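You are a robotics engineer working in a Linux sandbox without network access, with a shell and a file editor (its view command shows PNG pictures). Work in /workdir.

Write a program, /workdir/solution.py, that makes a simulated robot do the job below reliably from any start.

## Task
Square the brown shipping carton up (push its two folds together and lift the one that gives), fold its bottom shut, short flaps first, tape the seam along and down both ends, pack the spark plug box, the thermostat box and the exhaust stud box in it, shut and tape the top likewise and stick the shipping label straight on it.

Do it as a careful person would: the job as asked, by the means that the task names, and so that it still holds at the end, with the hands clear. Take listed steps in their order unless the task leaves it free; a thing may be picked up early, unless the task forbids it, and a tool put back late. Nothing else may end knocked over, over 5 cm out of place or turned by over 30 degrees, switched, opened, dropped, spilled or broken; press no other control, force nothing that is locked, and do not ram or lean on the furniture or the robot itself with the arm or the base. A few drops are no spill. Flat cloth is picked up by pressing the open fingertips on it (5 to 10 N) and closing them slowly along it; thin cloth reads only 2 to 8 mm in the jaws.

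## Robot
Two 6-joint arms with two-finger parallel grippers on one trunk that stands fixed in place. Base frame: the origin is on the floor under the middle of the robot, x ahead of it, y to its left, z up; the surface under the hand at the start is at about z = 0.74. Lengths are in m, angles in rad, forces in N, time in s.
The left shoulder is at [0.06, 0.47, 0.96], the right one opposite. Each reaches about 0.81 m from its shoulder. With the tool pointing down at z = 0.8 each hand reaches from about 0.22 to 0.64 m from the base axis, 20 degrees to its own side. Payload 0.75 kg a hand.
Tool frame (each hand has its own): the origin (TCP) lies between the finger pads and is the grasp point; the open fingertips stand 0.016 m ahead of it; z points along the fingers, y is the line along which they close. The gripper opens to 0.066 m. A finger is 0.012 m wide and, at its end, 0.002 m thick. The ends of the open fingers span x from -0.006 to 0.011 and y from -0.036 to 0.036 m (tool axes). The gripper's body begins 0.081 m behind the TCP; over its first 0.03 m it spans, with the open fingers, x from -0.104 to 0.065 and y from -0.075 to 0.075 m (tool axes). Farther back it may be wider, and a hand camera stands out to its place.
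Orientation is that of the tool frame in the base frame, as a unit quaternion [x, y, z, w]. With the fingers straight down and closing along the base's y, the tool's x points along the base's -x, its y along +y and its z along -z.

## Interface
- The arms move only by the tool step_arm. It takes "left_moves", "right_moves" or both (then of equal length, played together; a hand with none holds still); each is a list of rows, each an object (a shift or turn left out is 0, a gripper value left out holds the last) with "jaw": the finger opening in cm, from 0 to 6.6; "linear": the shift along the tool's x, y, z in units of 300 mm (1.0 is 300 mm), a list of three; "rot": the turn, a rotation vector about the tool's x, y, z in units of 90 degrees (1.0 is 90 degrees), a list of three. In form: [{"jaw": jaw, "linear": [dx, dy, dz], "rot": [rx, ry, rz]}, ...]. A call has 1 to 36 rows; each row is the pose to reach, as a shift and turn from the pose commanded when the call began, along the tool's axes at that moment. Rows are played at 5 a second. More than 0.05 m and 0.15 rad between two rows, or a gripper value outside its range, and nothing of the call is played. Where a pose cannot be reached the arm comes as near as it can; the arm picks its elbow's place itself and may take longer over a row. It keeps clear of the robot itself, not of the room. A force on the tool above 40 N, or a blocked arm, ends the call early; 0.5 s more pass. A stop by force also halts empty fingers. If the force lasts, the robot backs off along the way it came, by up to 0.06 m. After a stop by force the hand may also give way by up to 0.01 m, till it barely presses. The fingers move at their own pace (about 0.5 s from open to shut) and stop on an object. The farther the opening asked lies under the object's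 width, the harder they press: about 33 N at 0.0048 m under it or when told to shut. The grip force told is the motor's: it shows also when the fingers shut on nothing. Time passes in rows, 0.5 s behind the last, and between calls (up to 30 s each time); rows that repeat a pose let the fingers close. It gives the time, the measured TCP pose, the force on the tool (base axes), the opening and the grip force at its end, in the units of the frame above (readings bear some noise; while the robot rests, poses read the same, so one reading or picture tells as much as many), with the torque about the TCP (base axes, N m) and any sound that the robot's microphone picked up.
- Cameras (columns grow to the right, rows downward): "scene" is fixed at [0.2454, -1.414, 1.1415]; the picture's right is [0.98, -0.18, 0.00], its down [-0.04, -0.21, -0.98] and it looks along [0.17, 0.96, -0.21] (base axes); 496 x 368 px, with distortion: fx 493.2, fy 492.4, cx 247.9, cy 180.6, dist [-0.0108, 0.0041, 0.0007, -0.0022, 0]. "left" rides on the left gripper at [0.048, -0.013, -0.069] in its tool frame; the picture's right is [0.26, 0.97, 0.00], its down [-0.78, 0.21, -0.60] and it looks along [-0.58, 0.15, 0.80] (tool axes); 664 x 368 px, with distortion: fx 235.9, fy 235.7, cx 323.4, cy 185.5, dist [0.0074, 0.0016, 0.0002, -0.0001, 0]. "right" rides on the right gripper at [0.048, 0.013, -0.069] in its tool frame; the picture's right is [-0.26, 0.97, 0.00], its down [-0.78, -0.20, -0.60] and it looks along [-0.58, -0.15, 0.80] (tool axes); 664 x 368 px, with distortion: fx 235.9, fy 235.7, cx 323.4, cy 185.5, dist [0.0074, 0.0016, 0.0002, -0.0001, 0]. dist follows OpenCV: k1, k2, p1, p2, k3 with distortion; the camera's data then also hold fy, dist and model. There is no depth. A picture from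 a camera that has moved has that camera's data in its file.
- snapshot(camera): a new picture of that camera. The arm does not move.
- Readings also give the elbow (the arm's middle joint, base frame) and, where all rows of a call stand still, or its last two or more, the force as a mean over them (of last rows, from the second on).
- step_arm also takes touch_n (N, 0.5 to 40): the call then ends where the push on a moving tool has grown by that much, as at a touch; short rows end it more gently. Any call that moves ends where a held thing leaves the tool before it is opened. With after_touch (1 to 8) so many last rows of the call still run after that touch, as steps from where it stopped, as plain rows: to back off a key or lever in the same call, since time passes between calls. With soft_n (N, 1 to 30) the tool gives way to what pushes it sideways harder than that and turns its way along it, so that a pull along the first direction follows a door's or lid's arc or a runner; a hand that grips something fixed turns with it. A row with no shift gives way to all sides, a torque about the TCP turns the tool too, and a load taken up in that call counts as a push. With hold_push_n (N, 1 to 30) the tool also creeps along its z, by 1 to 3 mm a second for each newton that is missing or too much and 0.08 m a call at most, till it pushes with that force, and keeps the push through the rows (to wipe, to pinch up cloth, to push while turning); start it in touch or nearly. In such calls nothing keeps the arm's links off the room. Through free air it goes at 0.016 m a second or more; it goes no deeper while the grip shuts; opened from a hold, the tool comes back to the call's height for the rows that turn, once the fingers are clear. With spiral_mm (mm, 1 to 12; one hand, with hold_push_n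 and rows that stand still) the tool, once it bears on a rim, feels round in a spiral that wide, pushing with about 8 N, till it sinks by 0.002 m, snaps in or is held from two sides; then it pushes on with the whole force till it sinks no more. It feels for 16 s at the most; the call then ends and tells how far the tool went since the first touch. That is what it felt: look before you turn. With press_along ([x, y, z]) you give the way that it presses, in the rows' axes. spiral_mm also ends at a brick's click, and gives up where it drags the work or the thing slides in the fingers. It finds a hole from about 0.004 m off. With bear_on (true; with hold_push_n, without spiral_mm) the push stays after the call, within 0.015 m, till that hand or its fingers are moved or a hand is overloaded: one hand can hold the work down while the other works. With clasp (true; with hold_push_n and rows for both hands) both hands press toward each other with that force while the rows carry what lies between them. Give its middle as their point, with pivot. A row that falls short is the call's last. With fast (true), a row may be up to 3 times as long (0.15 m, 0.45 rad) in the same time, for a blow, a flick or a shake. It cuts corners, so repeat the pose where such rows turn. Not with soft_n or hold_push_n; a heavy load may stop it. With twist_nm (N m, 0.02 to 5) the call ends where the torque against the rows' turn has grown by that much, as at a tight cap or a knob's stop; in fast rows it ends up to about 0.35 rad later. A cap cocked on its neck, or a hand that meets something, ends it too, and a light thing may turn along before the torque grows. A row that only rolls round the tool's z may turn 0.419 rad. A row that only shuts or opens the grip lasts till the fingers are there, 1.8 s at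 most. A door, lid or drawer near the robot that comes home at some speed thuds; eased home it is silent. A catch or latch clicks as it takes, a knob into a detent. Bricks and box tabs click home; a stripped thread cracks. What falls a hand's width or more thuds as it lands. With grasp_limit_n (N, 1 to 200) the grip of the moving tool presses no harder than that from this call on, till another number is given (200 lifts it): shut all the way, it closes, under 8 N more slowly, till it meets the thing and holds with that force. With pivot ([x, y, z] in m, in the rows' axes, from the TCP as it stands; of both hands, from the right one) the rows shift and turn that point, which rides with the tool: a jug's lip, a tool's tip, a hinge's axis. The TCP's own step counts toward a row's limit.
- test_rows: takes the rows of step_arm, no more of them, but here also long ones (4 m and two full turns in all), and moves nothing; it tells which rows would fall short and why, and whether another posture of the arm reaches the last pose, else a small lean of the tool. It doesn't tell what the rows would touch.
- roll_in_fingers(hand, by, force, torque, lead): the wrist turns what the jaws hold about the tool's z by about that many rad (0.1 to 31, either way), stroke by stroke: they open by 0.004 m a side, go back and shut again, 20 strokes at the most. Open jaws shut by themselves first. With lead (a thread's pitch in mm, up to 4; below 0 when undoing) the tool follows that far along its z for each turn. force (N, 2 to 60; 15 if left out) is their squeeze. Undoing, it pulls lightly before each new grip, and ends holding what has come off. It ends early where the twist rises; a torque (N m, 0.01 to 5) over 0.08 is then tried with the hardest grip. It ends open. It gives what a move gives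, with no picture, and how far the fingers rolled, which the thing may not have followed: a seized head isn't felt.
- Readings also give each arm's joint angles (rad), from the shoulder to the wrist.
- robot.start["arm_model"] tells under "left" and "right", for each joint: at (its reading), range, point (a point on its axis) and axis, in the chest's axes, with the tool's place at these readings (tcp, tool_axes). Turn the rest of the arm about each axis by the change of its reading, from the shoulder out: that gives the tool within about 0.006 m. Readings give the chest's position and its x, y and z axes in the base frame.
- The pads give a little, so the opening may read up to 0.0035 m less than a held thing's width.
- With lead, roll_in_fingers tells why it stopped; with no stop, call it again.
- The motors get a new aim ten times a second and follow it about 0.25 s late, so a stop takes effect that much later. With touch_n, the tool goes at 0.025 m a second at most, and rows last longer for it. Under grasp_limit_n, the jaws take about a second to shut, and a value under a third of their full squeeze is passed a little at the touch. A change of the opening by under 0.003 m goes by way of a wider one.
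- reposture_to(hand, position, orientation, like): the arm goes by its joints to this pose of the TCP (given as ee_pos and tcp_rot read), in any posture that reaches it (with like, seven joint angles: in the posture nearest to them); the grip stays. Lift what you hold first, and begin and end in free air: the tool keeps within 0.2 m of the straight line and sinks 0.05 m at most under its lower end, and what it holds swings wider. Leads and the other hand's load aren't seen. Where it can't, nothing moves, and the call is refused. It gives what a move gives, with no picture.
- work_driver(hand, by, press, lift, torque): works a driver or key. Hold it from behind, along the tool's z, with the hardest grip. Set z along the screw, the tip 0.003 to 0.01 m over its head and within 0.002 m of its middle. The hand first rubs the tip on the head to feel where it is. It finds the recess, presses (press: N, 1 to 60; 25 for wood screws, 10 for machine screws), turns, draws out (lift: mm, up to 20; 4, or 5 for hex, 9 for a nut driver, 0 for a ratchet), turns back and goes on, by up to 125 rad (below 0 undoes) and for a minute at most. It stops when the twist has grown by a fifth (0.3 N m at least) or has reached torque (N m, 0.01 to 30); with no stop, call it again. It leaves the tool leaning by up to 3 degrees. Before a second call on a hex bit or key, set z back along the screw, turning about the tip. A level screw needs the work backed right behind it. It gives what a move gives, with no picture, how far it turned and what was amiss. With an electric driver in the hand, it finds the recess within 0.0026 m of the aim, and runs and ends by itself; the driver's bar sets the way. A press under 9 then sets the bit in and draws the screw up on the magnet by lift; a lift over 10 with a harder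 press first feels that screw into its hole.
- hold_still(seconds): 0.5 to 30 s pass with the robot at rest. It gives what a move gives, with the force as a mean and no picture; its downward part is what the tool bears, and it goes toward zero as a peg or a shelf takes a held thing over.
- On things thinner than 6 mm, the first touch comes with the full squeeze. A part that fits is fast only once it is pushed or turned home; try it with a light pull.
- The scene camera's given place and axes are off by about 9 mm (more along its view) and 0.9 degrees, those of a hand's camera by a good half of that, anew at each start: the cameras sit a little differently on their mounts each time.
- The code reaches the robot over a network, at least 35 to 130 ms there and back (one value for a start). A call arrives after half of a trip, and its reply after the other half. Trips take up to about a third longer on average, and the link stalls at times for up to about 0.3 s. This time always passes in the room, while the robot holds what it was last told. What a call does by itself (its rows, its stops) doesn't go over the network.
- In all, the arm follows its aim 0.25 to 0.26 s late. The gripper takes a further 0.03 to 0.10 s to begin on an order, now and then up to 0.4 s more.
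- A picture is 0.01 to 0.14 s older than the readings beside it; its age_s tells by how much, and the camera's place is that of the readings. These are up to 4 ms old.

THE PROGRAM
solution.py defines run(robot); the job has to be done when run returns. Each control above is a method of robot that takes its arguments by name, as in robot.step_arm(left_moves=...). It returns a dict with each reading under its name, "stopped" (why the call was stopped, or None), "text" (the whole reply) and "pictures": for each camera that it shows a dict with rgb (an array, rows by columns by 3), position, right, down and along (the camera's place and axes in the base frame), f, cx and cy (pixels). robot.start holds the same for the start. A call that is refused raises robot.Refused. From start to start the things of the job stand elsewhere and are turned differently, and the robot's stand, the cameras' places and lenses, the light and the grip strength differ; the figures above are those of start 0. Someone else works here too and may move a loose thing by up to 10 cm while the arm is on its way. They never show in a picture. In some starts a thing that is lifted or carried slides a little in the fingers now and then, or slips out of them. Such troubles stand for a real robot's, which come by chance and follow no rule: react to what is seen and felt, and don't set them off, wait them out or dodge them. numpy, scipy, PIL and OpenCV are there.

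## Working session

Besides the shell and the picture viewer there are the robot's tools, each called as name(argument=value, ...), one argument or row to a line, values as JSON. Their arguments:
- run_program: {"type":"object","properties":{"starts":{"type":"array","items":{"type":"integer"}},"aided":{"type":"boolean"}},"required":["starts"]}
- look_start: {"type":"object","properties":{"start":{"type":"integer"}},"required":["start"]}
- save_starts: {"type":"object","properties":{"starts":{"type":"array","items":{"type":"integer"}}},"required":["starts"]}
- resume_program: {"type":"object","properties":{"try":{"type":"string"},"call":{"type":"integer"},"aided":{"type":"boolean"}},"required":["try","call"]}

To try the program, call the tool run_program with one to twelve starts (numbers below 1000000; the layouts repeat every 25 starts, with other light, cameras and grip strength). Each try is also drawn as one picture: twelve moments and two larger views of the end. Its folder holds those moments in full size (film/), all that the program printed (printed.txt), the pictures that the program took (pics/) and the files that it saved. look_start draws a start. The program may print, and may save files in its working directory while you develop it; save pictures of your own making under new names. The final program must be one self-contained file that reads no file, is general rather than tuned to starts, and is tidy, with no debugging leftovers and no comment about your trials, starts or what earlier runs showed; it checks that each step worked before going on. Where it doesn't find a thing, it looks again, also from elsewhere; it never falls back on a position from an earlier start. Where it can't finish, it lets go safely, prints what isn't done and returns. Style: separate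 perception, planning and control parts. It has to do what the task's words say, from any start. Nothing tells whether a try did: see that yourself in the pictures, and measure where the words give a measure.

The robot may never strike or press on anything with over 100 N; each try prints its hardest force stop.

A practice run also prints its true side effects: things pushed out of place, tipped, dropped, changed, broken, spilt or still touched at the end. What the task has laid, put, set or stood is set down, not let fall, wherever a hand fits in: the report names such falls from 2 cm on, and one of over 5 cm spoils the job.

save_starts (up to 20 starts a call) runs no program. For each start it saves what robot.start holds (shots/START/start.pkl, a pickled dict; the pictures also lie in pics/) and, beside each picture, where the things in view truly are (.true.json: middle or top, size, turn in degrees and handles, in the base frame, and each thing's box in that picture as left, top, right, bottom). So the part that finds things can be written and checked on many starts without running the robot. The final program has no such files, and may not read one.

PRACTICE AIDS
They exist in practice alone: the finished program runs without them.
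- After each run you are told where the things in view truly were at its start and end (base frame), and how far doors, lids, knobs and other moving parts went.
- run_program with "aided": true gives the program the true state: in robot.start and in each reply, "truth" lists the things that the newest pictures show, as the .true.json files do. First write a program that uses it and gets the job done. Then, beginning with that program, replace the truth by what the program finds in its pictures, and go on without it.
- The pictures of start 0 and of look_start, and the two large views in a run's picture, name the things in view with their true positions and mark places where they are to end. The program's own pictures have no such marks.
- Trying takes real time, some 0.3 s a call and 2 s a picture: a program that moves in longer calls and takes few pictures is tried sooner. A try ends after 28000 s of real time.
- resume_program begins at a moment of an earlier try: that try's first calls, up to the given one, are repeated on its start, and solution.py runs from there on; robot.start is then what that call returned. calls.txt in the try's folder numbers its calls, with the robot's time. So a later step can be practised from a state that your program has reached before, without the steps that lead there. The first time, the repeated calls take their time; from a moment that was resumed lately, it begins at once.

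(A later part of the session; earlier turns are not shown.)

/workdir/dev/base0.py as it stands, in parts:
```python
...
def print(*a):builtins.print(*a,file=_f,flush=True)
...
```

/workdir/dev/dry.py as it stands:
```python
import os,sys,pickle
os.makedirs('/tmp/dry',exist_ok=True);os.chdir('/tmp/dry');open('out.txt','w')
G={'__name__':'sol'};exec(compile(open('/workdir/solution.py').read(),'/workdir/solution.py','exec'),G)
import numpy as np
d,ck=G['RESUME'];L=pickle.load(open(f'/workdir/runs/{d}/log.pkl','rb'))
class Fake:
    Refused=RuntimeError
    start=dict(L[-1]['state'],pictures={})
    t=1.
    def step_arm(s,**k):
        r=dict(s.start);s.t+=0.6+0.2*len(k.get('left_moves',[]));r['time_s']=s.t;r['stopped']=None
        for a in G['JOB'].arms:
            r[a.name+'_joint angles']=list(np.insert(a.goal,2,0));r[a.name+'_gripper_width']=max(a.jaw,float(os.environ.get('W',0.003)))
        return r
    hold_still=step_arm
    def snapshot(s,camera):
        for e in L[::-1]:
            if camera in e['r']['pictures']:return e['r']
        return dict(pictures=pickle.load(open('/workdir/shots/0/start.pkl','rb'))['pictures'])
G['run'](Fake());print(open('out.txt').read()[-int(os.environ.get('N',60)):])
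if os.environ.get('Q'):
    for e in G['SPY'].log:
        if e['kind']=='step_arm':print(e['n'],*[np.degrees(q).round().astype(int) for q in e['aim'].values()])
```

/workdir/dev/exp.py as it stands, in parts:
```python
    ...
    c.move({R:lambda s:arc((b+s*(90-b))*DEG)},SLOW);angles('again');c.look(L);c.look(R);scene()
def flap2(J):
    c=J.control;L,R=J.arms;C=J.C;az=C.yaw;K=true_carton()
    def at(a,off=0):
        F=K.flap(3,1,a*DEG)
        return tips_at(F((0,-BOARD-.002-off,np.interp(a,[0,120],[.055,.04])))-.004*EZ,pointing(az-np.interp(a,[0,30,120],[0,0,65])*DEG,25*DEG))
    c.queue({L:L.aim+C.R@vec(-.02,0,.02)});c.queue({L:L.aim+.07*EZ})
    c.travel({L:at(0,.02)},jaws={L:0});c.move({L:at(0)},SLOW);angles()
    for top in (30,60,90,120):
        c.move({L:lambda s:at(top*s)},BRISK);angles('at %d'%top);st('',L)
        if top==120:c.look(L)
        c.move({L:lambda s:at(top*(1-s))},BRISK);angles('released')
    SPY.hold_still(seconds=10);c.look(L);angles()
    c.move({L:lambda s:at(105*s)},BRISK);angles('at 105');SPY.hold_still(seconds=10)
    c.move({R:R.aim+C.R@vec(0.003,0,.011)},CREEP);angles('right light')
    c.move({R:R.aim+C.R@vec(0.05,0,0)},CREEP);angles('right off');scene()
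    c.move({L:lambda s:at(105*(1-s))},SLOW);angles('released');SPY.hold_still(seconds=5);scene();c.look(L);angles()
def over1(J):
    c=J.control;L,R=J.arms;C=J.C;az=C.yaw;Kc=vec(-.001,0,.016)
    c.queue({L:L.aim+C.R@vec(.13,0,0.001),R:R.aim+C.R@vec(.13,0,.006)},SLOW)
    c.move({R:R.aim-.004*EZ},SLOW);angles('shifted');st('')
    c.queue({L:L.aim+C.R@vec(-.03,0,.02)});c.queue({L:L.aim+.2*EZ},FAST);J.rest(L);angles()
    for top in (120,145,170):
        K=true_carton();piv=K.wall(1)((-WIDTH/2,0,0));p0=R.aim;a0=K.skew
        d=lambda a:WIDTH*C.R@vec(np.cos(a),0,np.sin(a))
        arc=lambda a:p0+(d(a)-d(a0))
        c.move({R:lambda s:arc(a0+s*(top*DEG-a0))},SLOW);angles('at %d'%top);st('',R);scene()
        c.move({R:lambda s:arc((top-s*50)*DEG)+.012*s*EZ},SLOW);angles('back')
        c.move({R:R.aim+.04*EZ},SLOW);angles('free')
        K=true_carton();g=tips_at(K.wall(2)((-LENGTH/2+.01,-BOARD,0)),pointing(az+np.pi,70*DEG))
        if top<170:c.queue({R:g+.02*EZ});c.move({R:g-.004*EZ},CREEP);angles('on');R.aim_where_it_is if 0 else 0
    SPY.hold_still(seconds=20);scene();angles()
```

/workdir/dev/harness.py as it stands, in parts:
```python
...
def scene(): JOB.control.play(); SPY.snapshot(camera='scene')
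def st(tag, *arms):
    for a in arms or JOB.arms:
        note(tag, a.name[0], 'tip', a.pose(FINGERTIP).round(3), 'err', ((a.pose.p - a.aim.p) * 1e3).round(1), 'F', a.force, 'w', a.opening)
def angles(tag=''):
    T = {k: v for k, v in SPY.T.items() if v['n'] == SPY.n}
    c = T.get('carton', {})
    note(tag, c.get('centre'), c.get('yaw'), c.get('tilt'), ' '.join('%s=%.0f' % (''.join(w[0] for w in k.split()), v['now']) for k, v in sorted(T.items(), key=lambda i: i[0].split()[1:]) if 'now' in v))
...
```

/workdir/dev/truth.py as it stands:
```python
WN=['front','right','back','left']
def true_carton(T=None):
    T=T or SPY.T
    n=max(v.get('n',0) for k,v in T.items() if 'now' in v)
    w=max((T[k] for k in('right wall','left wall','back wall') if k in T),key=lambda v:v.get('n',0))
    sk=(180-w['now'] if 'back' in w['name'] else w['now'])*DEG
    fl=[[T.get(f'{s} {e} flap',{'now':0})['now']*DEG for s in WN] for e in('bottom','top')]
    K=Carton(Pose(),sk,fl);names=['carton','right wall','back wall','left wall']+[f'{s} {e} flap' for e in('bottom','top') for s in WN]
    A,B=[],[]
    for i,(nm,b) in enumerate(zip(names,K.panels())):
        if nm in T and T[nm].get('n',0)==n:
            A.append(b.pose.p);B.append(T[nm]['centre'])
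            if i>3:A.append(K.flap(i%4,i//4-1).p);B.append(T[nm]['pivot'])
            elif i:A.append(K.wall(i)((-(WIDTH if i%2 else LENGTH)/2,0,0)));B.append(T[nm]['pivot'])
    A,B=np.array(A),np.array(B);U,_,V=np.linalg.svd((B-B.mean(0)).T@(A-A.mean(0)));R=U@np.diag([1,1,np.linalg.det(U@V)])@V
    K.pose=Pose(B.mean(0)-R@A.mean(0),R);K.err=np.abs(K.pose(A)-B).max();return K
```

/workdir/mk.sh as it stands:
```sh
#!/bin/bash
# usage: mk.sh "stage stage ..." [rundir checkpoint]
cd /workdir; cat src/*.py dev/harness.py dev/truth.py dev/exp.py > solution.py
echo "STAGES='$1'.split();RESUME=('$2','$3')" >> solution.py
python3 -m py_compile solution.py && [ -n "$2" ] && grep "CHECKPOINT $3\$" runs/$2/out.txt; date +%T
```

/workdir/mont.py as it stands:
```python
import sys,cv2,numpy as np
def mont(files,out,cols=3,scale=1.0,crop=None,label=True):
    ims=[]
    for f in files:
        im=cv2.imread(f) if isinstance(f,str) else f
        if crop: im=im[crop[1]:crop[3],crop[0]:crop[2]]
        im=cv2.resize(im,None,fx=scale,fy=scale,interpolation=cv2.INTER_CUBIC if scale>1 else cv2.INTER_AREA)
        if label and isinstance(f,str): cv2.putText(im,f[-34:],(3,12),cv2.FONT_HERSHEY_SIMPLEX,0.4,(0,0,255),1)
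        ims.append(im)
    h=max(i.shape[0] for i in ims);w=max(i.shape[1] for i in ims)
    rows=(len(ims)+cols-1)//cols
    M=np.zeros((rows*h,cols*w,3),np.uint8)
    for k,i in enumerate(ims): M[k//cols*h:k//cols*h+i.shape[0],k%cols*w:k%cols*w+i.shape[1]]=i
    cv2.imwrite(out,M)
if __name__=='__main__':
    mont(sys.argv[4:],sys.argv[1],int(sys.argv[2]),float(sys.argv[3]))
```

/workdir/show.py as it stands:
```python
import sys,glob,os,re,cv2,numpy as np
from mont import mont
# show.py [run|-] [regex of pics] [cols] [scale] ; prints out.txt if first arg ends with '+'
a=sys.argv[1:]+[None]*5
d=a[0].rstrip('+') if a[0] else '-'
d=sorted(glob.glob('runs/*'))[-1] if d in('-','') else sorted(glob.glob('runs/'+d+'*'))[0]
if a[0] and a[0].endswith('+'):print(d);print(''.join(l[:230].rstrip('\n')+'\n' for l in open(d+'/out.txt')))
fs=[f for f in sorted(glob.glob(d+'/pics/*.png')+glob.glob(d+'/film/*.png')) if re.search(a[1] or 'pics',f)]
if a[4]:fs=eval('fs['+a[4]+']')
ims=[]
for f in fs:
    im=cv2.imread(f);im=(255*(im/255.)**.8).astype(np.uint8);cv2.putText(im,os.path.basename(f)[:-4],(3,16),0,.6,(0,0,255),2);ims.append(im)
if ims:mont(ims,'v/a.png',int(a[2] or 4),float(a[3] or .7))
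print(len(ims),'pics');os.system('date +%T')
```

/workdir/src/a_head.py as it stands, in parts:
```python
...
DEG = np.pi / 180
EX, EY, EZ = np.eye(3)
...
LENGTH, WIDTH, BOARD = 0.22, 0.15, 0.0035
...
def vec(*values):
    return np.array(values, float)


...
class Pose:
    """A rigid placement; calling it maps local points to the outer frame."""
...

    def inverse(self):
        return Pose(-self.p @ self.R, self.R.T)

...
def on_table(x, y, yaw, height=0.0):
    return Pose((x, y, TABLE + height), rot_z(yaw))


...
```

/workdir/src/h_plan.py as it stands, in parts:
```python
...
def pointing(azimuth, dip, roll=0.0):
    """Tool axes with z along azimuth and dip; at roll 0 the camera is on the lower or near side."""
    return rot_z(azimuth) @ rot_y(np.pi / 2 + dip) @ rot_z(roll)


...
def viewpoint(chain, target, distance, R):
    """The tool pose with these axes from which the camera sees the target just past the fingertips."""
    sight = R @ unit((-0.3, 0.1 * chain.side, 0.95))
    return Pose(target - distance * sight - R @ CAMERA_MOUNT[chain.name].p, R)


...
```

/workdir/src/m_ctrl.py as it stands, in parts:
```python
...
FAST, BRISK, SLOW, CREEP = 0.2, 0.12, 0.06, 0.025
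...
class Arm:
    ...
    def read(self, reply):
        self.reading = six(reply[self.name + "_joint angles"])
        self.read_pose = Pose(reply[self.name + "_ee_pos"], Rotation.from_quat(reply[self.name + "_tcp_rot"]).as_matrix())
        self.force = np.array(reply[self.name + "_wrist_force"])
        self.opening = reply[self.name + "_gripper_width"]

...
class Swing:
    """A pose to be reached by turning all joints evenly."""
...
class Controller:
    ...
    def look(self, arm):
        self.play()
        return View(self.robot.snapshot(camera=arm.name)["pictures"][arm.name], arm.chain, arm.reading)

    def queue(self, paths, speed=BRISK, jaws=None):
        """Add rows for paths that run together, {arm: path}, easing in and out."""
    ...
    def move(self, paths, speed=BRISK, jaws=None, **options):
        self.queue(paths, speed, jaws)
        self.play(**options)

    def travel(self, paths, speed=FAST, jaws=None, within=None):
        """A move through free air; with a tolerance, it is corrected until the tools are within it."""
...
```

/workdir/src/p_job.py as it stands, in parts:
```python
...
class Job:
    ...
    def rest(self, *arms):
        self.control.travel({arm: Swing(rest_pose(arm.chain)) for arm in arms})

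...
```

resume_program(
  try="010_start14",
  call=85,
  aided=true,
)

```text
start 14: the program ran to its end; ended at 151 s after 3 calls; force stops 0; side effects: pc carton right is still touched; pc carton left is still touched; picture: runs/013_start14/film.png
truly, at the start (base frame, m): brown shipping carton middle [0.38, -0.102, 0.742], turned -72.0 degrees; spark plug box middle [0.412, 0.134, 0.76], turned -172.0 degrees; brown shipping carton inside top [0.338, -0.117, 0.818], turned -72.0 degrees; thermostat box middle [0.337, 0.244, 0.76], turned -13.0 degrees; exhaust stud box middle [0.561, 0.061, 0.755], turned 36.0 degrees; shipping label middle [0.55, 0.197, 0.815], turned -88.0 degrees; brown shipping carton left wall middle [0.369, -0.069, 0.748], turned to 2.0 degrees (shut 90.0, open 0.0); brown shipping carton left bottom flap middle [0.288, -0.096, 0.748], turned to 0.0 degrees (shut 90.0, open 0.0); brown shipping carton front bottom flap middle [0.296, -0.131, 0.742], turned to 0.0 degrees (shut 90.0, open 0.0); brown shipping carton left top flap middle [0.449, -0.042, 0.748], turned to 0.0 degrees (shut 90.0, open 0.0); brown shipping carton front top flap middle [0.464, -0.074, 0.742], turned to 0.0 degrees (shut 90.0, open 0.0); brown shipping carton back wall middle [0.427, -0.245, 0.751], turned to 178.0 degrees (shut 90.0, open 0.0); brown shipping carton back bottom flap middle [0.343, -0.273, 0.751], turned to 0.0 degrees (shut 90.0, open 0.0); brown shipping carton back top flap middle [0.512, -0.216, 0.751], turned to 0.0 degrees (shut 90.0, open 0.0); brown shipping carton right wall middle [0.439, -0.278, 0.744], turned to 2.0 degrees (shut 90.0, open 0.0); brown shipping carton right bottom flap middle [0.358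, -0.305, 0.744], turned to -0.0 degrees (shut 90.0, open 0.0)
truly, at the end (base frame, m): brown shipping carton middle [0.365, -0.064, 0.745], turned -72.0 degrees; spark plug box middle [0.412, 0.134, 0.76], turned -172.0 degrees; brown shipping carton inside top [0.324, -0.081, 0.822], turned -72.0 degrees; brown shipping carton left wall middle [0.33, 0.042, 0.825], turned to 91.5 degrees (shut 90.0, open 0.0); brown shipping carton right wall middle [0.401, -0.171, 0.819], turned to 91.5 degrees (shut 90.0, open 0.0); brown shipping carton left bottom flap middle [0.25, 0.015, 0.825], turned to 0.0 degrees (shut 90.0, open 0.0); brown shipping carton left top flap middle [0.411, 0.068, 0.825], turned to 0.0 degrees (shut 90.0, open 0.0); brown shipping carton right top flap middle [0.481, -0.144, 0.818], turned to -0.0 degrees (shut 90.0, open 0.0); brown shipping carton back wall middle [0.366, -0.065, 0.899], turned to 88.5 degrees (shut 90.0, open 0.0); brown shipping carton right bottom flap middle [0.32, -0.197, 0.818], turned to -0.0 degrees (shut 90.0, open 0.0); brown shipping carton back top flap middle [0.45, -0.037, 0.899], turned to 0.0 degrees (shut 90.0, open 0.0); brown shipping carton front bottom flap middle [0.281, -0.092, 0.746], turned to 0.8 degrees (shut 90.0, open 0.0); brown shipping carton front top flap middle [0.45, -0.036, 0.745], turned to 0.0 degrees (shut 90.0, open 0.0); brown shipping carton back bottom flap middle [0.281, -0.093, 0.899], turned to 0.0 degrees (shut 90.0, open 0.0); label feeder middle [0.583, 0.198, 0.777], turned -88.0 degrees; red tape gun middle [0.404, -0.486, 0.769], turned 10.0 degrees
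truly, parts that move: brown shipping carton left wall turns from 90 (shut) to 0 (open) degrees: 2 at the start, 2 to 91.5 on the way, 91.5 at the end; brown shipping carton left bottom flap turns from 90 (shut) to 0 (open) degrees: 0 at the start, 0 to 0 on the way, 0 at the end; brown shipping carton front bottom flap turns from 90 (shut) to 0 (open) degrees: 0 at the start, 0 to 0.8 on the way, 0.8 at the end; brown shipping carton left top flap turns from 90 (shut) to 0 (open) degrees: 0 at the start, 0 to 0 on the way, 0 at the end; brown shipping carton front top flap turns from 90 (shut) to 0 (open) degrees: 0 at the start, 0 to 0 on the way, 0 at the end; brown shipping carton back wall turns from 90 (shut) to 0 (open) degrees: 178 at the start, 88.5 to 178 on the way, 88.5 at the end; brown shipping carton back bottom flap turns from 90 (shut) to 0 (open) degrees: 0 at the start, 0 to 0 on the way, 0 at the end; brown shipping carton back top flap turns from 90 (shut) to 0 (open) degrees: 0 at the start, 0 to 0 on the way, 0 at the end
 c.move({R:R.aim-.004*EZ},SLOW);angles('shifted');st('')
              ~~~~~^~~~~~~~
TypeError: unsupported operand type(s) for -: 'Pose' and 'float'
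```

```bash
cd /workdir && python3 show.py -+ pics 4 .8 | sed 's/array//g'
```

```text
22:14:42
runs/013_start14
[85 151s] Traceback (most recent call last):
  File "solution.py", line 967, in run
    (getattr(JOB, name) if hasattr(JOB, name) else lambda: globals()[name](JOB))()
  File "solution.py", line 967, in <lambda>
    (getattr(JOB, name) if hasattr(JOB, name) else lambda: globals()[name](JOB))()
  File "solution.py", line 1051, in over1
    c.move({R:R.aim-.004*EZ},SLOW);angles('shifted');st('')
TypeError: unsupported operand type(s) for -: 'Pose' and 'float'


3 pics
```

View /workdir/v/b.png

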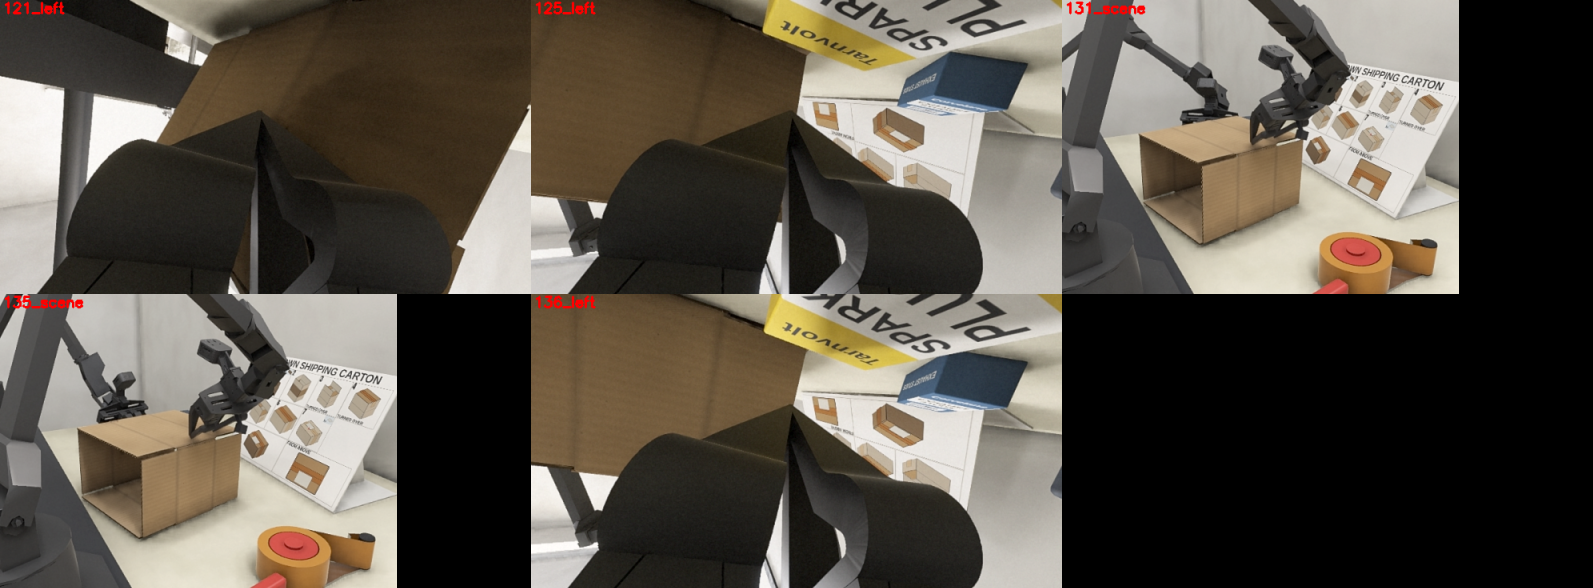

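View /workdir/v/a.png

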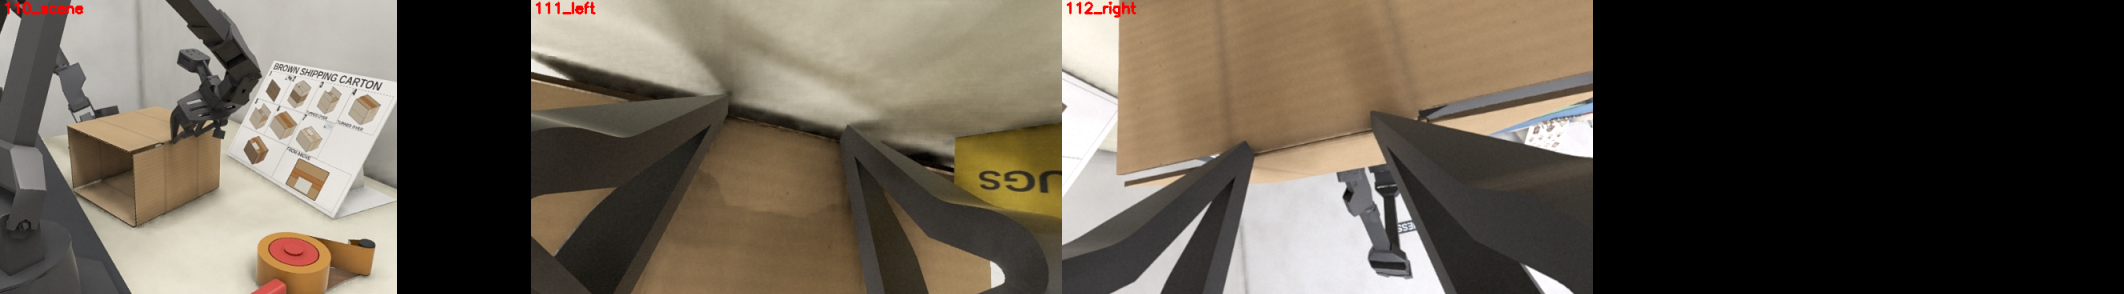

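```bash
cd /workdir && python3 - <<'EOF'
s=open('src/a_head.py').read()
s=s.replace('''    def inverse(self):''','''    def __sub__(self, shift):
        return Pose(self.p - shift, self.R)

    def inverse(self):''')
open('src/a_head.py','w').write(s)
s=open('dev/dry.py').read()
s=s.replace("print(open('out.txt').read()[-int(os.environ.get('N',60)):])","o=open('out.txt').read();o=''.join(l+'\\n' for l in o.split('\\n') if 'text taken' not in l and l);print(o[o.index('Traceback'):][-900:] if 'Traceback' in o else o[-int(os.environ.get('N',40)):])")
open('dev/dry.py','w').write(s)
EOF
./mk.sh "sq4 over1" 010_start14 sq4; python3 dev/dry.py
```

```text
[85 151s] CHECKPOINT sq4
22:14:57
ck over1 104
45s] cpu 0.2
[104 46s] CHECKPOINT over1
```

resume_program(
  try="010_start14",
  call=85,
  aided=true,
)

```text
start 14: the program ran to its end; ended at 153 s after 4 calls; force stops 1, the hardest at 40 N; side effects: pc carton right is still touched; pc carton left is still touched; picture: runs/014_start14/film.png
truly, at the start (base frame, m): brown shipping carton middle [0.38, -0.102, 0.742], turned -72.0 degrees; spark plug box middle [0.412, 0.134, 0.76], turned -172.0 degrees; brown shipping carton inside top [0.338, -0.117, 0.818], turned -72.0 degrees; thermostat box middle [0.337, 0.244, 0.76], turned -13.0 degrees; exhaust stud box middle [0.561, 0.061, 0.755], turned 36.0 degrees; shipping label middle [0.55, 0.197, 0.815], turned -88.0 degrees; brown shipping carton left wall middle [0.369, -0.069, 0.748], turned to 2.0 degrees (shut 90.0, open 0.0); brown shipping carton left bottom flap middle [0.288, -0.096, 0.748], turned to 0.0 degrees (shut 90.0, open 0.0); brown shipping carton front bottom flap middle [0.296, -0.131, 0.742], turned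 to 0.0 degrees (shut 90.0, open 0.0); brown shipping carton left top flap middle [0.449, -0.042, 0.748], turned to 0.0 degrees (shut 90.0, open 0.0); brown shipping carton front top flap middle [0.464, -0.074, 0.742], turned to 0.0 degrees (shut 90.0, open 0.0); brown shipping carton back wall middle [0.427, -0.245, 0.751], turned to 178.0 degrees (shut 90.0, open 0.0); brown shipping carton back bottom flap middle [0.343, -0.273, 0.751], turned to 0.0 degrees (shut 90.0, open 0.0); brown shipping carton back top flap middle [0.512, -0.216, 0.751], turned to 0.0 degrees (shut 90.0, open 0.0); brown shipping carton right wall middle [0.439, -0.278, 0.744], turned to 2.0 degrees (shut 90.0, open 0.0); brown shipping carton right bottom flap middle [0.358, -0.305, 0.744], turned to -0.0 degrees (shut 90.0, open 0.0)
truly, at the end (base frame, m): brown shipping carton middle [0.377, -0.098, 0.745], turned -73.0 degrees; brown shipping carton inside top [0.336, -0.113, 0.822], turned -73.0 degrees; exhaust stud box middle [0.561, 0.061, 0.755], turned 36.0 degrees; brown shipping carton left wall middle [0.345, 0.008, 0.825], turned to 91.5 degrees (shut 90.0, open 0.0); brown shipping carton right wall middle [0.411, -0.205, 0.819], turned to 91.5 degrees (shut 90.0, open 0.0); brown shipping carton left bottom flap middle [0.263, -0.017, 0.826], turned to 0.0 degrees (shut 90.0, open 0.0); brown shipping carton left top flap middle [0.426, 0.034, 0.825], turned to 0.0 degrees (shut 90.0, open 0.0); brown shipping carton right top flap middle [0.492, -0.18, 0.818], turned to -0.0 degrees (shut 90.0, open 0.0); brown shipping carton back wall middle [0.378, -0.098, 0.899], turned to 88.5 degrees (shut 90.0, open 0.0); brown shipping carton right bottom flap middle [0.329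, -0.23, 0.819], turned to -0.0 degrees (shut 90.0, open 0.0); brown shipping carton back top flap middle [0.463, -0.072, 0.898], turned to 0.0 degrees (shut 90.0, open 0.0); brown shipping carton front bottom flap middle [0.292, -0.125, 0.746], turned to 0.8 degrees (shut 90.0, open 0.0); brown shipping carton back bottom flap middle [0.293, -0.125, 0.899], turned to 0.0 degrees (shut 90.0, open 0.0); brown shipping carton front top flap middle [0.462, -0.072, 0.745], turned to 0.1 degrees (shut 90.0, open 0.0); red tape gun middle [0.404, -0.486, 0.769], turned 10.0 degrees; label feeder middle [0.583, 0.198, 0.777], turned -88.0 degrees
truly, parts that move: brown shipping carton left wall turns from 90 (shut) to 0 (open) degrees: 2 at the start, 2 to 91.5 on the way, 91.5 at the end; brown shipping carton left bottom flap turns from 90 (shut) to 0 (open) degrees: 0 at the start, 0 to 0 on the way, 0 at the end; brown shipping carton front bottom flap turns from 90 (shut) to 0 (open) degrees: 0 at the start, 0 to 0.8 on the way, 0.8 at the end; brown shipping carton left top flap turns from 90 (shut) to 0 (open) degrees: 0 at the start, 0 to 0 on the way, 0 at the end; brown shipping carton front top flap turns from 90 (shut) to 0 (open) degrees: 0 at the start, 0 to 0.1 on the way, 0.1 at the end; brown shipping carton back wall turns from 90 (shut) to 0 (open) degrees: 178 at the start, 88.5 to 178 on the way, 88.5 at the end; brown shipping carton back bottom flap turns from 90 (shut) to 0 (open) degrees: 0 at the start, 0 to 0 on the way, 0 at the end; brown shipping carton back top flap turns from 90 (shut) to 0 (open) degrees: 0 at the start, 0 to 0 on the way, 0 at the end
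 row 6 (left hand): the force on the tool passed its limit at 40 N (the readings are from after the stop); the commanded pose is now the measured one
```

```bash
cd /workdir && python3 show.py -+ pics 4 .8 | sed 's/array//g'
```

```text
22:15:52
runs/014_start14
[86 153s] !! stopped in row 6 (left hand) the force on the tool passed its limit at 40 N (the readings are from after the stop); the commanded pose is now the measured one
[86 153s] Traceback (most recent call last):
  File "solution.py", line 970, in run
    (getattr(JOB, name) if hasattr(JOB, name) else lambda: globals()[name](JOB))()
  File "solution.py", line 970, in <lambda>
    (getattr(JOB, name) if hasattr(JOB, name) else lambda: globals()[name](JOB))()
  File "solution.py", line 1054, in over1
    c.move({R:R.aim-.004*EZ},SLOW);angles('shifted');st('')
  File "solution.py", line 857, in move
    self.play(**options)
  File "solution.py", line 853, in play
    raise Blocked(trouble)
<run_path>.Blocked: stopped in row 6 (left hand): the force on the tool passed its limit at 40 N (the readings are from after the stop); the commanded pose is now the measured one


3 pics
```

View /workdir/v/a.png

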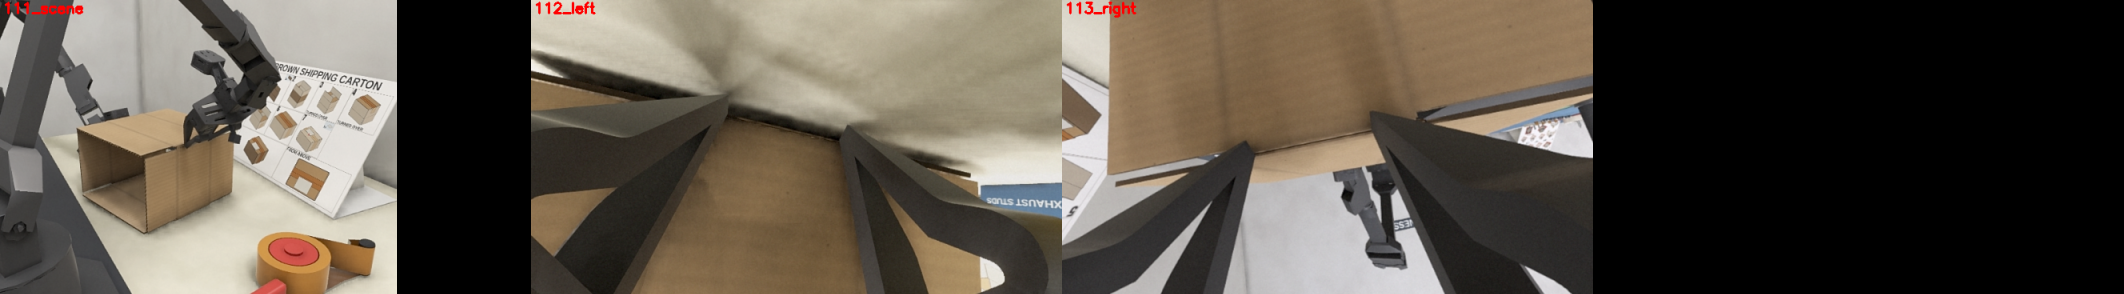

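```bash
cd /workdir && python3 - <<'EOF'
s=open('dev/exp.py').read()
s=s.replace('''    c.queue({L:L.aim+C.R@vec(.13,0,0.001),R:R.aim+C.R@vec(.13,0,.006)},SLOW)
    c.move({R:R.aim-.004*EZ},SLOW);angles('shifted');st('')
''','''    c.queue({R:R.aim+.003*EZ},SLOW)
''').replace('(120,145,170)','(115,135,160)').replace('top<170','top<160')
open('dev/exp.py','w').write(s)
EOF
./mk.sh "sq4 over1" 010_start14 sq4; python3 dev/dry.py
```

```text
[85 151s] CHECKPOINT sq4
22:16:03
ck over1 103
38s] cpu 0.1
[103 39s] CHECKPOINT over1
```

resume_program(
  try="010_start14",
  call=85,
  aided=true,
)

```text
start 14: the program ran to its end; ended at 214 s after 18 calls; force stops 0; side effects: none; picture: runs/015_start14/film.png
truly, at the start (base frame, m): brown shipping carton middle [0.38, -0.102, 0.742], turned -72.0 degrees; spark plug box middle [0.412, 0.134, 0.76], turned -172.0 degrees; brown shipping carton inside top [0.338, -0.117, 0.818], turned -72.0 degrees; thermostat box middle [0.337, 0.244, 0.76], turned -13.0 degrees; exhaust stud box middle [0.561, 0.061, 0.755], turned 36.0 degrees; shipping label middle [0.55, 0.197, 0.815], turned -88.0 degrees; brown shipping carton left wall middle [0.369, -0.069, 0.748], turned to 2.0 degrees (shut 90.0, open 0.0); brown shipping carton left bottom flap middle [0.288, -0.096, 0.748], turned to 0.0 degrees (shut 90.0, open 0.0); brown shipping carton front bottom flap middle [0.296, -0.131, 0.742], turned to 0.0 degrees (shut 90.0, open 0.0); brown shipping carton left top flap middle [0.449, -0.042, 0.748], turned to 0.0 degrees (shut 90.0, open 0.0); brown shipping carton front top flap middle [0.464, -0.074, 0.742], turned to 0.0 degrees (shut 90.0, open 0.0); brown shipping carton back wall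 middle [0.427, -0.245, 0.751], turned to 178.0 degrees (shut 90.0, open 0.0); brown shipping carton back bottom flap middle [0.343, -0.273, 0.751], turned to 0.0 degrees (shut 90.0, open 0.0); brown shipping carton back top flap middle [0.512, -0.216, 0.751], turned to 0.0 degrees (shut 90.0, open 0.0); brown shipping carton right wall middle [0.439, -0.278, 0.744], turned to 2.0 degrees (shut 90.0, open 0.0); brown shipping carton right bottom flap middle [0.358, -0.305, 0.744], turned to -0.0 degrees (shut 90.0, open 0.0)
truly, at the end (base frame, m): brown shipping carton middle [0.346, -0.017, 0.742], turned -82.0 degrees; spark plug box middle [0.409, 0.15, 0.76], turned -169.0 degrees; brown shipping carton inside top [0.302, -0.023, 0.818], turned -82.0 degrees; thermostat box middle [0.337, 0.244, 0.76], turned -13.0 degrees; exhaust stud box middle [0.561, 0.061, 0.755], turned 36.0 degrees; shipping label middle [0.55, 0.197, 0.815], turned -88.0 degrees; brown shipping carton back wall middle [0.363, -0.141, 0.828], turned to 146.5 degrees (shut 90.0, open 0.0); brown shipping carton back bottom flap middle [0.275, -0.153, 0.828], turned to 0.0 degrees (shut 90.0, open 0.0); brown shipping carton back top flap middle [0.451, -0.129, 0.828], turned to 0.0 degrees (shut 90.0, open 0.0); brown shipping carton left wall middle [0.34, 0.031, 0.787], turned to 33.5 degrees (shut 90.0, open 0.0); brown shipping carton left bottom flap middle [0.256, 0.02, 0.786], turned to 0.7 degrees (shut 90.0, open 0.0); brown shipping carton right wall middle [0.369, -0.189, 0.783], turned to 33.5 degrees (shut 90.0, open 0.0); brown shipping carton right bottom flap middle [0.285, -0.2, 0.783], turned to -0.0 degrees (shut 90.0, open 0.0); brown shipping carton left top flap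 middle [0.424, 0.042, 0.786], turned to 1.4 degrees (shut 90.0, open 0.0); brown shipping carton front bottom flap middle [0.258, -0.029, 0.742], turned to 0.8 degrees (shut 90.0, open 0.0); brown shipping carton right top flap middle [0.453, -0.178, 0.783], turned to -0.0 degrees (shut 90.0, open 0.0)
truly, parts that move: brown shipping carton left wall turns from 90 (shut) to 0 (open) degrees: 2 at the start, 2 to 117.4 on the way, 33.5 at the end; brown shipping carton left bottom flap turns from 90 (shut) to 0 (open) degrees: 0 at the start, 0 to 0.7 on the way, 0.7 at the end; brown shipping carton front bottom flap turns from 90 (shut) to 0 (open) degrees: 0 at the start, 0 to 0.8 on the way, 0.8 at the end; brown shipping carton left top flap turns from 90 (shut) to 0 (open) degrees: 0 at the start, 0 to 4.5 on the way, 1.4 at the end; brown shipping carton front top flap turns from 90 (shut) to 0 (open) degrees: 0 at the start, 0 to 0.3 on the way, 0.3 at the end; brown shipping carton back wall turns from 90 (shut) to 0 (open) degrees: 178 at the start, 62.6 to 178 on the way, 146.5 at the end; brown shipping carton back bottom flap turns from 90 (shut) to 0 (open) degrees: 0 at the start, 0 to 0 on the way, 0 at the end; brown shipping carton back top flap turns from 90 (shut) to 0 (open) degrees: 0 at the start, 0 to 0 on the way, 0 at the end
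ck over1 103
```

```bash
cd /workdir && python3 show.py -+ pics 4 .8 | sed 's/array//g'
```

```text
22:17:57
runs/015_start14
[86 157s]  [0.354, -0.05, 0.742] -72.0 0 lbf=0 fbf=1 bbf=0 rbf=-0 ltf=2 ftf=0 btf=0 rtf=-0 lw=83 bw=97 rw=83
[87 159s] at 115 [0.354, -0.051, 0.742] -73.0 0 lbf=0 fbf=1 bbf=0 rbf=-0 ltf=4 ftf=0 btf=0 rtf=-0 lw=117 bw=63 rw=117
[87 159s]  r tip [ 0.379 -0.093  0.878] err [ 2.2 -0.8  5.3] F [-12.   -9.7   5.2] w 0.0601
[89 162s] back [0.349, -0.037, 0.742] -73.0 0 lbf=0 fbf=1 bbf=0 rbf=-0 ltf=2 ftf=0 btf=0 rtf=-0 lw=56 bw=124 rw=56
[90 164s] free [0.349, -0.037, 0.742] -73.0 0 lbf=0 fbf=1 bbf=0 rbf=-0 ltf=2 ftf=0 btf=0 rtf=-0 lw=56 bw=124 rw=56
[91 168s] on [0.349, -0.034, 0.742] -73.0 0 lbf=0 fbf=1 bbf=0 rbf=-0 ltf=2 ftf=0 btf=0 rtf=-0 lw=53 bw=127 rw=53
[92 172s] at 135 [0.346, -0.018, 0.742] -82.0 0 lbf=0 fbf=1 bbf=0 rbf=-0 ltf=2 ftf=0 btf=0 rtf=-0 lw=44 bw=136 rw=44
[92 172s]  r tip [ 0.346 -0.028  0.857] err [ 5.3 -2.6  2.6] F [-10.4 -13.6   2. ] w 0.0601
[94 176s] back [0.346, -0.018, 0.742] -82.0 0 lbf=0 fbf=1 bbf=0 rbf=-0 ltf=2 ftf=0 btf=0 rtf=-0 lw=44 bw=136 rw=44
[95 178s] free [0.346, -0.018, 0.742] -82.0 0 lbf=0 fbf=1 bbf=0 rbf=-0 ltf=2 ftf=0 btf=0 rtf=-0 lw=44 bw=136 rw=44
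[96 181s] on [0.346, -0.018, 0.742] -82.0 0 fbf=1 bbf=0 rbf=-0 ltf=2 ftf=0 btf=0 rtf=-0 lw=41 bw=139 rw=41
[97 187s] at 160 [0.346, -0.017, 0.742] -82.0 0 lbf=1 fbf=1 bbf=0 rbf=-0 ltf=2 ftf=0 btf=0 rtf=-0 lw=31 bw=149 rw=31
[97 187s]  r tip [0.3   0.016 0.803] err [ 5.5 -0.9  3.7] F [ -8.5 -14.8   3.6] w 0.0601
[99 191s] back [0.346, -0.017, 0.742] -82.0 0 lbf=1 fbf=1 bbf=0 rbf=-0 ltf=1 btf=0 rtf=-0 lw=34 bw=146 rw=34
[100 193s] free [0.346, -0.017, 0.742] -82.0 0 lbf=1 fbf=1 bbf=0 rbf=-0 ltf=1 btf=0 rtf=-0 lw=34 bw=146 rw=34
[102 213s]  [0.346, -0.017, 0.742] -82.0 0 lbf=1 fbf=1 bbf=0 rbf=-0 ltf=1 btf=0 rtf=-0 lw=34 bw=146 rw=34
[102 213s] cpu 0.2
[103 214s] CHECKPOINT over1

4 pics
```

View /workdir/v/a.png

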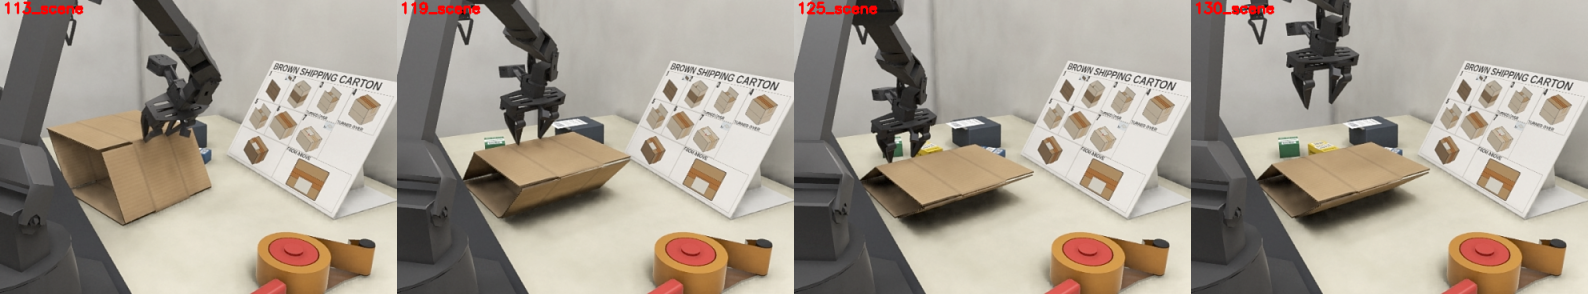

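```bash
cd /workdir && python3 - <<'EOF'
s=open('dev/exp.py').read()
s=s[:s.index('def flap2(J)')]+'''def over2(J):
    c=J.control;L,R=J.arms;C=J.C;az=C.yaw
    c.queue({L:L.aim+C.R@vec(-.03,0,.02)});c.queue({L:L.aim+.2*EZ},FAST);J.rest(L);angles()
    p0=R.aim+.002*EZ
    def arc(a):
        x=WIDTH*np.cos(min(a,120)*DEG)+np.interp(a,[120,175],[0,.075])
        return p0+C.R@vec(x,0,WIDTH*(np.sin(a*DEG)-1)+np.interp(a,[90,125,175],[0,.004,.012]))
    A=(90,105,120,135,150,165,175)
    for a,b in zip(A,A[1:]):
        c.move({R:lambda s:arc(a+s*(b-a))},SLOW);angles('at %d'%b);st('',R)
        if b in(135,175):scene()
    for z in (.04,.05,.04,.03,.03):c.move({R:R.aim+z*EZ},SLOW);angles('up')
    SPY.hold_still(seconds=10);scene();angles()
def gunlook(J):
    c=J.control;L,R=J.arms;G=on_table(.404,-.486,10*DEG,.029)
    for tgt,d,a,dip,roll in (((0,0,0),.27,0,100,0),((.1,0,0),.17,0,105,0),((-.02,-.02,0),.18,0,105,0),((.1,0,0),.19,80,65,0),((0,0,0),.24,80,60,0),((.1,0,0),.19,-70,65,0),((0,0,0),.24,-70,60,0),((.12,0,0),.2,0,135,0),((-.08,-.03,0),.2,0,115,0)):
        c.travel({R:Swing(viewpoint(R.chain,G(tgt),d,pointing(a*DEG,dip*DEG,roll*DEG)))});c.look(R)
    J.rest(R);angles()
'''
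open('dev/exp.py','w').write(s)
EOF
./mk.sh "sq4 over2 gunlook" 010_start14 sq4; Q=1 python3 dev/dry.py
```

```text
[85 151s] CHECKPOINT sq4
22:18:32
ck over2 102
 in reach
    raise Failure(f"the {self.name} arm cannot reach {np.round(pose.p, 3)}")
sol.Failure: the right arm cannot reach [ 0.598 -0.458  0.862]

, name) else lambda: globals()[name](JOB))()
  File "/workdir/solution.py", line 970, in <lambda>
    (getattr(JOB, name) if hasattr(JOB, name) else lambda: globals()[name](JOB))()
  File "/workdir/solution.py", line 1051, in gunlook
    c.travel({R:Swing(viewpoint(R.chain,G(tgt),d,pointing(a*DEG,dip*DEG,roll*DEG)))});c.look(R)
  File "/workdir/solution.py", line 861, in travel
    self.move(paths, speed, jaws)
  File "/workdir/solution.py", line 856, in move
    self.queue(paths, speed, jaws)
  File "/workdir/solution.py", line 809, in queue
    tracks = {arm: arm.track(path) for arm, path in paths.items()}
  File "/workdir/solution.py", line 756, in track
    last = self.reach(path.pose, path.bend)
  File "/workdir/solution.py", line 765, in reach
    raise Failure(f"the {self.name} arm cannot reach {np.round(pose.p, 3)}")
sol.Failure: the right arm cannot reach [ 0.598 -0.458  0.862]

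86 [  8 -20 110   0  84  -3] [  22   24  102   52   64 -114]
87 [  8 -20 110   0  84  -3] [  27   25  100   54   60 -111]
88 [  8 -20 110   0  84  -3] [  32   27   99   56   56 -110]
89 [  8 -20 110   0  84  -3] [  29   29  101   57   56 -115]
91 [  8 -20 110   0  84  -3] [  27   32  102   58   55 -121]
92 [  8 -20 110   0  84  -3] [  24   36  103   60   54 -127]
93 [  8 -20 110   0  84  -3] [  22   40  103   61   54 -131]
95 [  8 -20 110   0  84  -3] [  22   34  103   58   57 -126]
96 [  8 -20 110   0  84  -3] [  22   27  103   54   61 -119]
97 [  8 -20 110   0  84  -3] [  22   23  101   52   64 -114]
98 [  8 -20 110   0  84  -3] [  22   20   99   50   67 -109]
99 [  8 -20 110   0  84  -3] [  22   17   97   48   71 -105]
103 [  8 -20 110   0  84  -3] [  0   7 102   0  81   0]
105 [  8 -20 110   0  84  -3] [ 1 39 72  0 84  1]
107 [  8 -20 110   0  84  -3] [ -5  18 105  -1  72  -4]
109 [  8 -20 110   0  84  -3] [ -18   25   97   28   64 -112]
111 [  8 -20 110   0  84  -3] [ -35   12  113   29   71 -129]
113 [  8 -20 110   0  84  -3] [ 19  23 101 -29  59 104]
115 [  8 -20 110   0  84  -3] [ 31   7 120 -33  63 120]
```

resume_program(
  try="010_start14",
  call=85,
  aided=true,
)

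```text
start 14: the program ran to its end; ended at 208 s after 34 calls; force stops 0; side effects: none; picture: runs/016_start14/film.png
truly, at the start (base frame, m): brown shipping carton middle [0.38, -0.102, 0.742], turned -72.0 degrees; spark plug box middle [0.412, 0.134, 0.76], turned -172.0 degrees; brown shipping carton inside top [0.338, -0.117, 0.818], turned -72.0 degrees; thermostat box middle [0.337, 0.244, 0.76], turned -13.0 degrees; exhaust stud box middle [0.561, 0.061, 0.755], turned 36.0 degrees; shipping label middle [0.55, 0.197, 0.815], turned -88.0 degrees; brown shipping carton left wall middle [0.369, -0.069, 0.748], turned to 2.0 degrees (shut 90.0, open 0.0); brown shipping carton left bottom flap middle [0.288, -0.096, 0.748], turned to 0.0 degrees (shut 90.0, open 0.0); brown shipping carton front bottom flap middle [0.296, -0.131, 0.742], turned to 0.0 degrees (shut 90.0, open 0.0); brown shipping carton left top flap middle [0.449, -0.042, 0.748], turned to 0.0 degrees (shut 90.0, open 0.0); brown shipping carton front top flap middle [0.464, -0.074, 0.742], turned to 0.0 degrees (shut 90.0, open 0.0); brown shipping carton back wall middle [0.427, -0.245, 0.751], turned to 178.0 degrees (shut 90.0, open 0.0); brown shipping carton back bottom flap middle [0.343, -0.273, 0.751], turned to 0.0 degrees (shut 90.0, open 0.0); brown shipping carton back top flap middle [0.512, -0.216, 0.751], turned to 0.0 degrees (shut 90.0, open 0.0); brown shipping carton right wall middle [0.439, -0.278, 0.744], turned to 2.0 degrees (shut 90.0, open 0.0); brown shipping carton right bottom flap middle [0.358, -0.305, 0.744], turned to -0.0 degrees (shut 90.0, open 0.0)
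truly, at the end (base frame, m): brown shipping carton middle [0.348, -0.019, 0.742], turned -78.0 degrees; spark plug box middle [0.408, 0.156, 0.76], turned -168.0 degrees; thermostat box middle [0.337, 0.244, 0.76], turned -13.0 degrees; shipping label middle [0.55, 0.197, 0.815], turned -88.0 degrees; red tape gun middle [0.404, -0.486, 0.769], turned 10.0 degrees; brown shipping carton right bottom flap middle [0.297, -0.189, 0.803], turned to -0.0 degrees (shut 90.0, open 0.0); brown shipping carton right wall middle [0.38, -0.171, 0.803], turned to 53.6 degrees (shut 90.0, open 0.0); brown shipping carton right top flap middle [0.463, -0.153, 0.803], turned to 0.0 degrees (shut 90.0, open 0.0); brown shipping carton back wall middle [0.366, -0.105, 0.866], turned to 126.4 degrees (shut 90.0, open 0.0); brown shipping carton back bottom flap middle [0.28, -0.124, 0.866], turned to 0.0 degrees (shut 90.0, open 0.0); brown shipping carton back top flap middle [0.453, -0.087, 0.866], turned to 0.0 degrees (shut 90.0, open 0.0); brown shipping carton front bottom flap middle [0.261, -0.037, 0.742], turned to 0.7 degrees (shut 90.0, open 0.0); brown shipping carton front top flap middle [0.435, 0.0, 0.742], turned to 0.1 degrees (shut 90.0, open 0.0); leaflet middle [0.745, -0.161, 0.873], turned -92.0 degrees; brown shipping carton left bottom flap middle [0.251, 0.029, 0.805], turned to 0.0 degrees (shut 90.0, open 0.0); brown shipping carton left wall middle [0.334, 0.047, 0.805], turned to 53.6 degrees (shut 90.0, open 0.0)
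truly, parts that move: brown shipping carton left wall turns from 90 (shut) to 0 (open) degrees: 2 at the start, 2 to 112.2 on the way, 53.6 at the end; brown shipping carton left bottom flap turns from 90 (shut) to 0 (open) degrees: 0 at the start, 0 to 0 on the way, 0 at the end; brown shipping carton front bottom flap turns from 90 (shut) to 0 (open) degrees: 0 at the start, 0 to 0.8 on the way, 0.7 at the end; brown shipping carton left top flap turns from 90 (shut) to 0 (open) degrees: 0 at the start, 0 to 3.4 on the way, 1.5 at the end; brown shipping carton front top flap turns from 90 (shut) to 0 (open) degrees: 0 at the start, 0 to 0.1 on the way, 0.1 at the end; brown shipping carton back wall turns from 90 (shut) to 0 (open) degrees: 178 at the start, 67.8 to 178 on the way, 126.4 at the end; brown shipping carton back bottom flap turns from 90 (shut) to 0 (open) degrees: 0 at the start, 0 to 0 on the way, 0 at the end; brown shipping carton back top flap turns from 90 (shut) to 0 (open) degrees: 0 at the start, 0 to 0 on the way, 0 at the end
ck over2 102
ch
    raise Failure(f"the {self.name} arm cannot reach {np.round(pose.p, 3)}")
<run_path>.Failure: the right arm cannot reach [ 0.598 -0.458  0.862]
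```

```bash
cd /workdir && python3 show.py -+ pics 3 1 | sed 's/array//g'
```

```text
22:20:28
runs/016_start14
[86 157s]  [0.365, -0.064, 0.742] -72.0 0 lbf=0 fbf=1 bbf=0 rbf=-0 ltf=0 ftf=0 btf=0 rtf=-0 lw=91 bw=89 rw=91
[87 158s] at 105 [0.362, -0.047, 0.742] -74.0 0 lbf=0 fbf=1 bbf=0 rbf=-0 ltf=3 ftf=0 btf=0 rtf=-0 lw=101 bw=79 rw=101
[87 158s]  r tip [ 0.394 -0.134  0.888] err [ 3.8 -1.1  7.1] F [-8.9 -6.9  6.2] w 0.0601
[88 160s] at 120 [0.358, -0.038, 0.742] -76.0 0 lbf=0 fbf=1 bbf=0 rbf=-0 ltf=2 ftf=0 btf=0 rtf=-0 lw=112 bw=68 rw=112
[88 160s]  r tip [ 0.381 -0.102  0.871] err [ 2.5 -3.9  2.9] F [-12.2  -9.7   4.5] w 0.0601
[89 162s] at 135 [0.355, -0.032, 0.742] -76.0 0 lbf=0 fbf=1 bbf=0 rbf=-0 ltf=2 ftf=0 btf=0 rtf=-0 lw=104 bw=76 rw=104
[89 162s]  r tip [ 0.388 -0.122  0.848] err [ 2.3 -4.   1.7] F [4.4 1.8 6.4] w 0.0601
[91 163s] at 150 [0.351, -0.022, 0.742] -77.0 0 lbf=0 fbf=1 bbf=0 rbf=-0 ltf=2 ftf=0 btf=0 rtf=-0 lw=88 bw=92 rw=88
[91 163s]  r tip [ 0.392 -0.14   0.819] err [ 0.7 -2.6  1.3] F [3.2 1.1 5.2] w 0.0601
[92 165s] at 165 [0.35, -0.02, 0.742] -77.0 0 lbf=0 fbf=1 bbf=0 rbf=-0 ltf=2 ftf=0 btf=0 rtf=-0 lw=65 bw=115 rw=65
[92 165s]  r tip [ 0.398 -0.159  0.785] err [ 0.2 -1.8  1. ] F [4.  2.7 5. ] w 0.0601
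[93 167s] at 175 [0.351, -0.019, 0.742] -76.0 0 lbf=0 fbf=1 bbf=0 rbf=-0 ltf=2 ftf=0 btf=0 rtf=-0 lw=54 bw=126 rw=54
[93 167s]  r tip [ 0.405 -0.17   0.763] err [ 2.8 -0.4  3.5] F [-12.9  -5.8   8.4] w 0.0601
[95 168s] up [0.35, -0.019, 0.747] -77.0 3 lbf=0 fbf=1 bbf=0 rbf=-0 ltf=2 ftf=0 btf=0 rtf=-0 lw=56 bw=124 rw=56
[96 170s] up [0.349, -0.018, 0.754] -77.0 6 lbf=0 fbf=1 bbf=0 rbf=-0 ltf=2 ftf=0 btf=0 rtf=0 lw=59 bw=121 rw=59
[97 172s] up [0.349, -0.019, 0.751] -78.0 5 lbf=0 fbf=1 bbf=0 rbf=-0 ltf=2 ftf=0 btf=0 rtf=0 lw=68 bw=112 rw=68
[98 174s] up [0.348, -0.019, 0.742] -78.0 0 lbf=0 fbf=1 bbf=0 rbf=-0 ltf=2 ftf=0 btf=0 rtf=0 lw=54 bw=126 rw=54
[99 175s] up [0.348, -0.019, 0.742] -78.0 0 lbf=0 fbf=1 bbf=0 rbf=-0 ltf=2 ftf=0 btf=0 rtf=0 lw=54 bw=126 rw=54
[101 186s]  [0.348, -0.019, 0.742] -78.0 0 lbf=0 fbf=1 bbf=0 rbf=-0 ltf=2 ftf=0 btf=0 rtf=0 lw=54 bw=126 rw=54
[101 186s] cpu 0.2
[102 187s] CHECKPOINT over2
[116 208s] Traceback (most recent call last):
  File "solution.py", line 970, in run
    (getattr(JOB, name) if hasattr(JOB, name) else lambda: globals()[name](JOB))()
  File "solution.py", line 970, in <lambda>
    (getattr(JOB, name) if hasattr(JOB, name) else lambda: globals()[name](JOB))()
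  File "solution.py", line 1051, in gunlook
    c.travel({R:Swing(viewpoint(R.chain,G(tgt),d,pointing(a*DEG,dip*DEG,roll*DEG)))});c.look(R)
  File "solution.py", line 861, in travel
    self.move(paths, speed, jaws)
  File "solution.py", line 856, in move
    self.queue(paths, speed, jaws)
  File "solution.py", line 809, in queue
    tracks = {arm: arm.track(path) for arm, path in paths.items()}
  File "solution.py", line 756, in track
    last = self.reach(path.pose, path.bend)
  File "solution.py", line 765, in reach
    raise Failure(f"the {self.name} arm cannot reach {np.round(pose.p, 3)}")
<run_path>.Failure: the right arm cannot reach [ 0.598 -0.458  0.862]


13 pics
```

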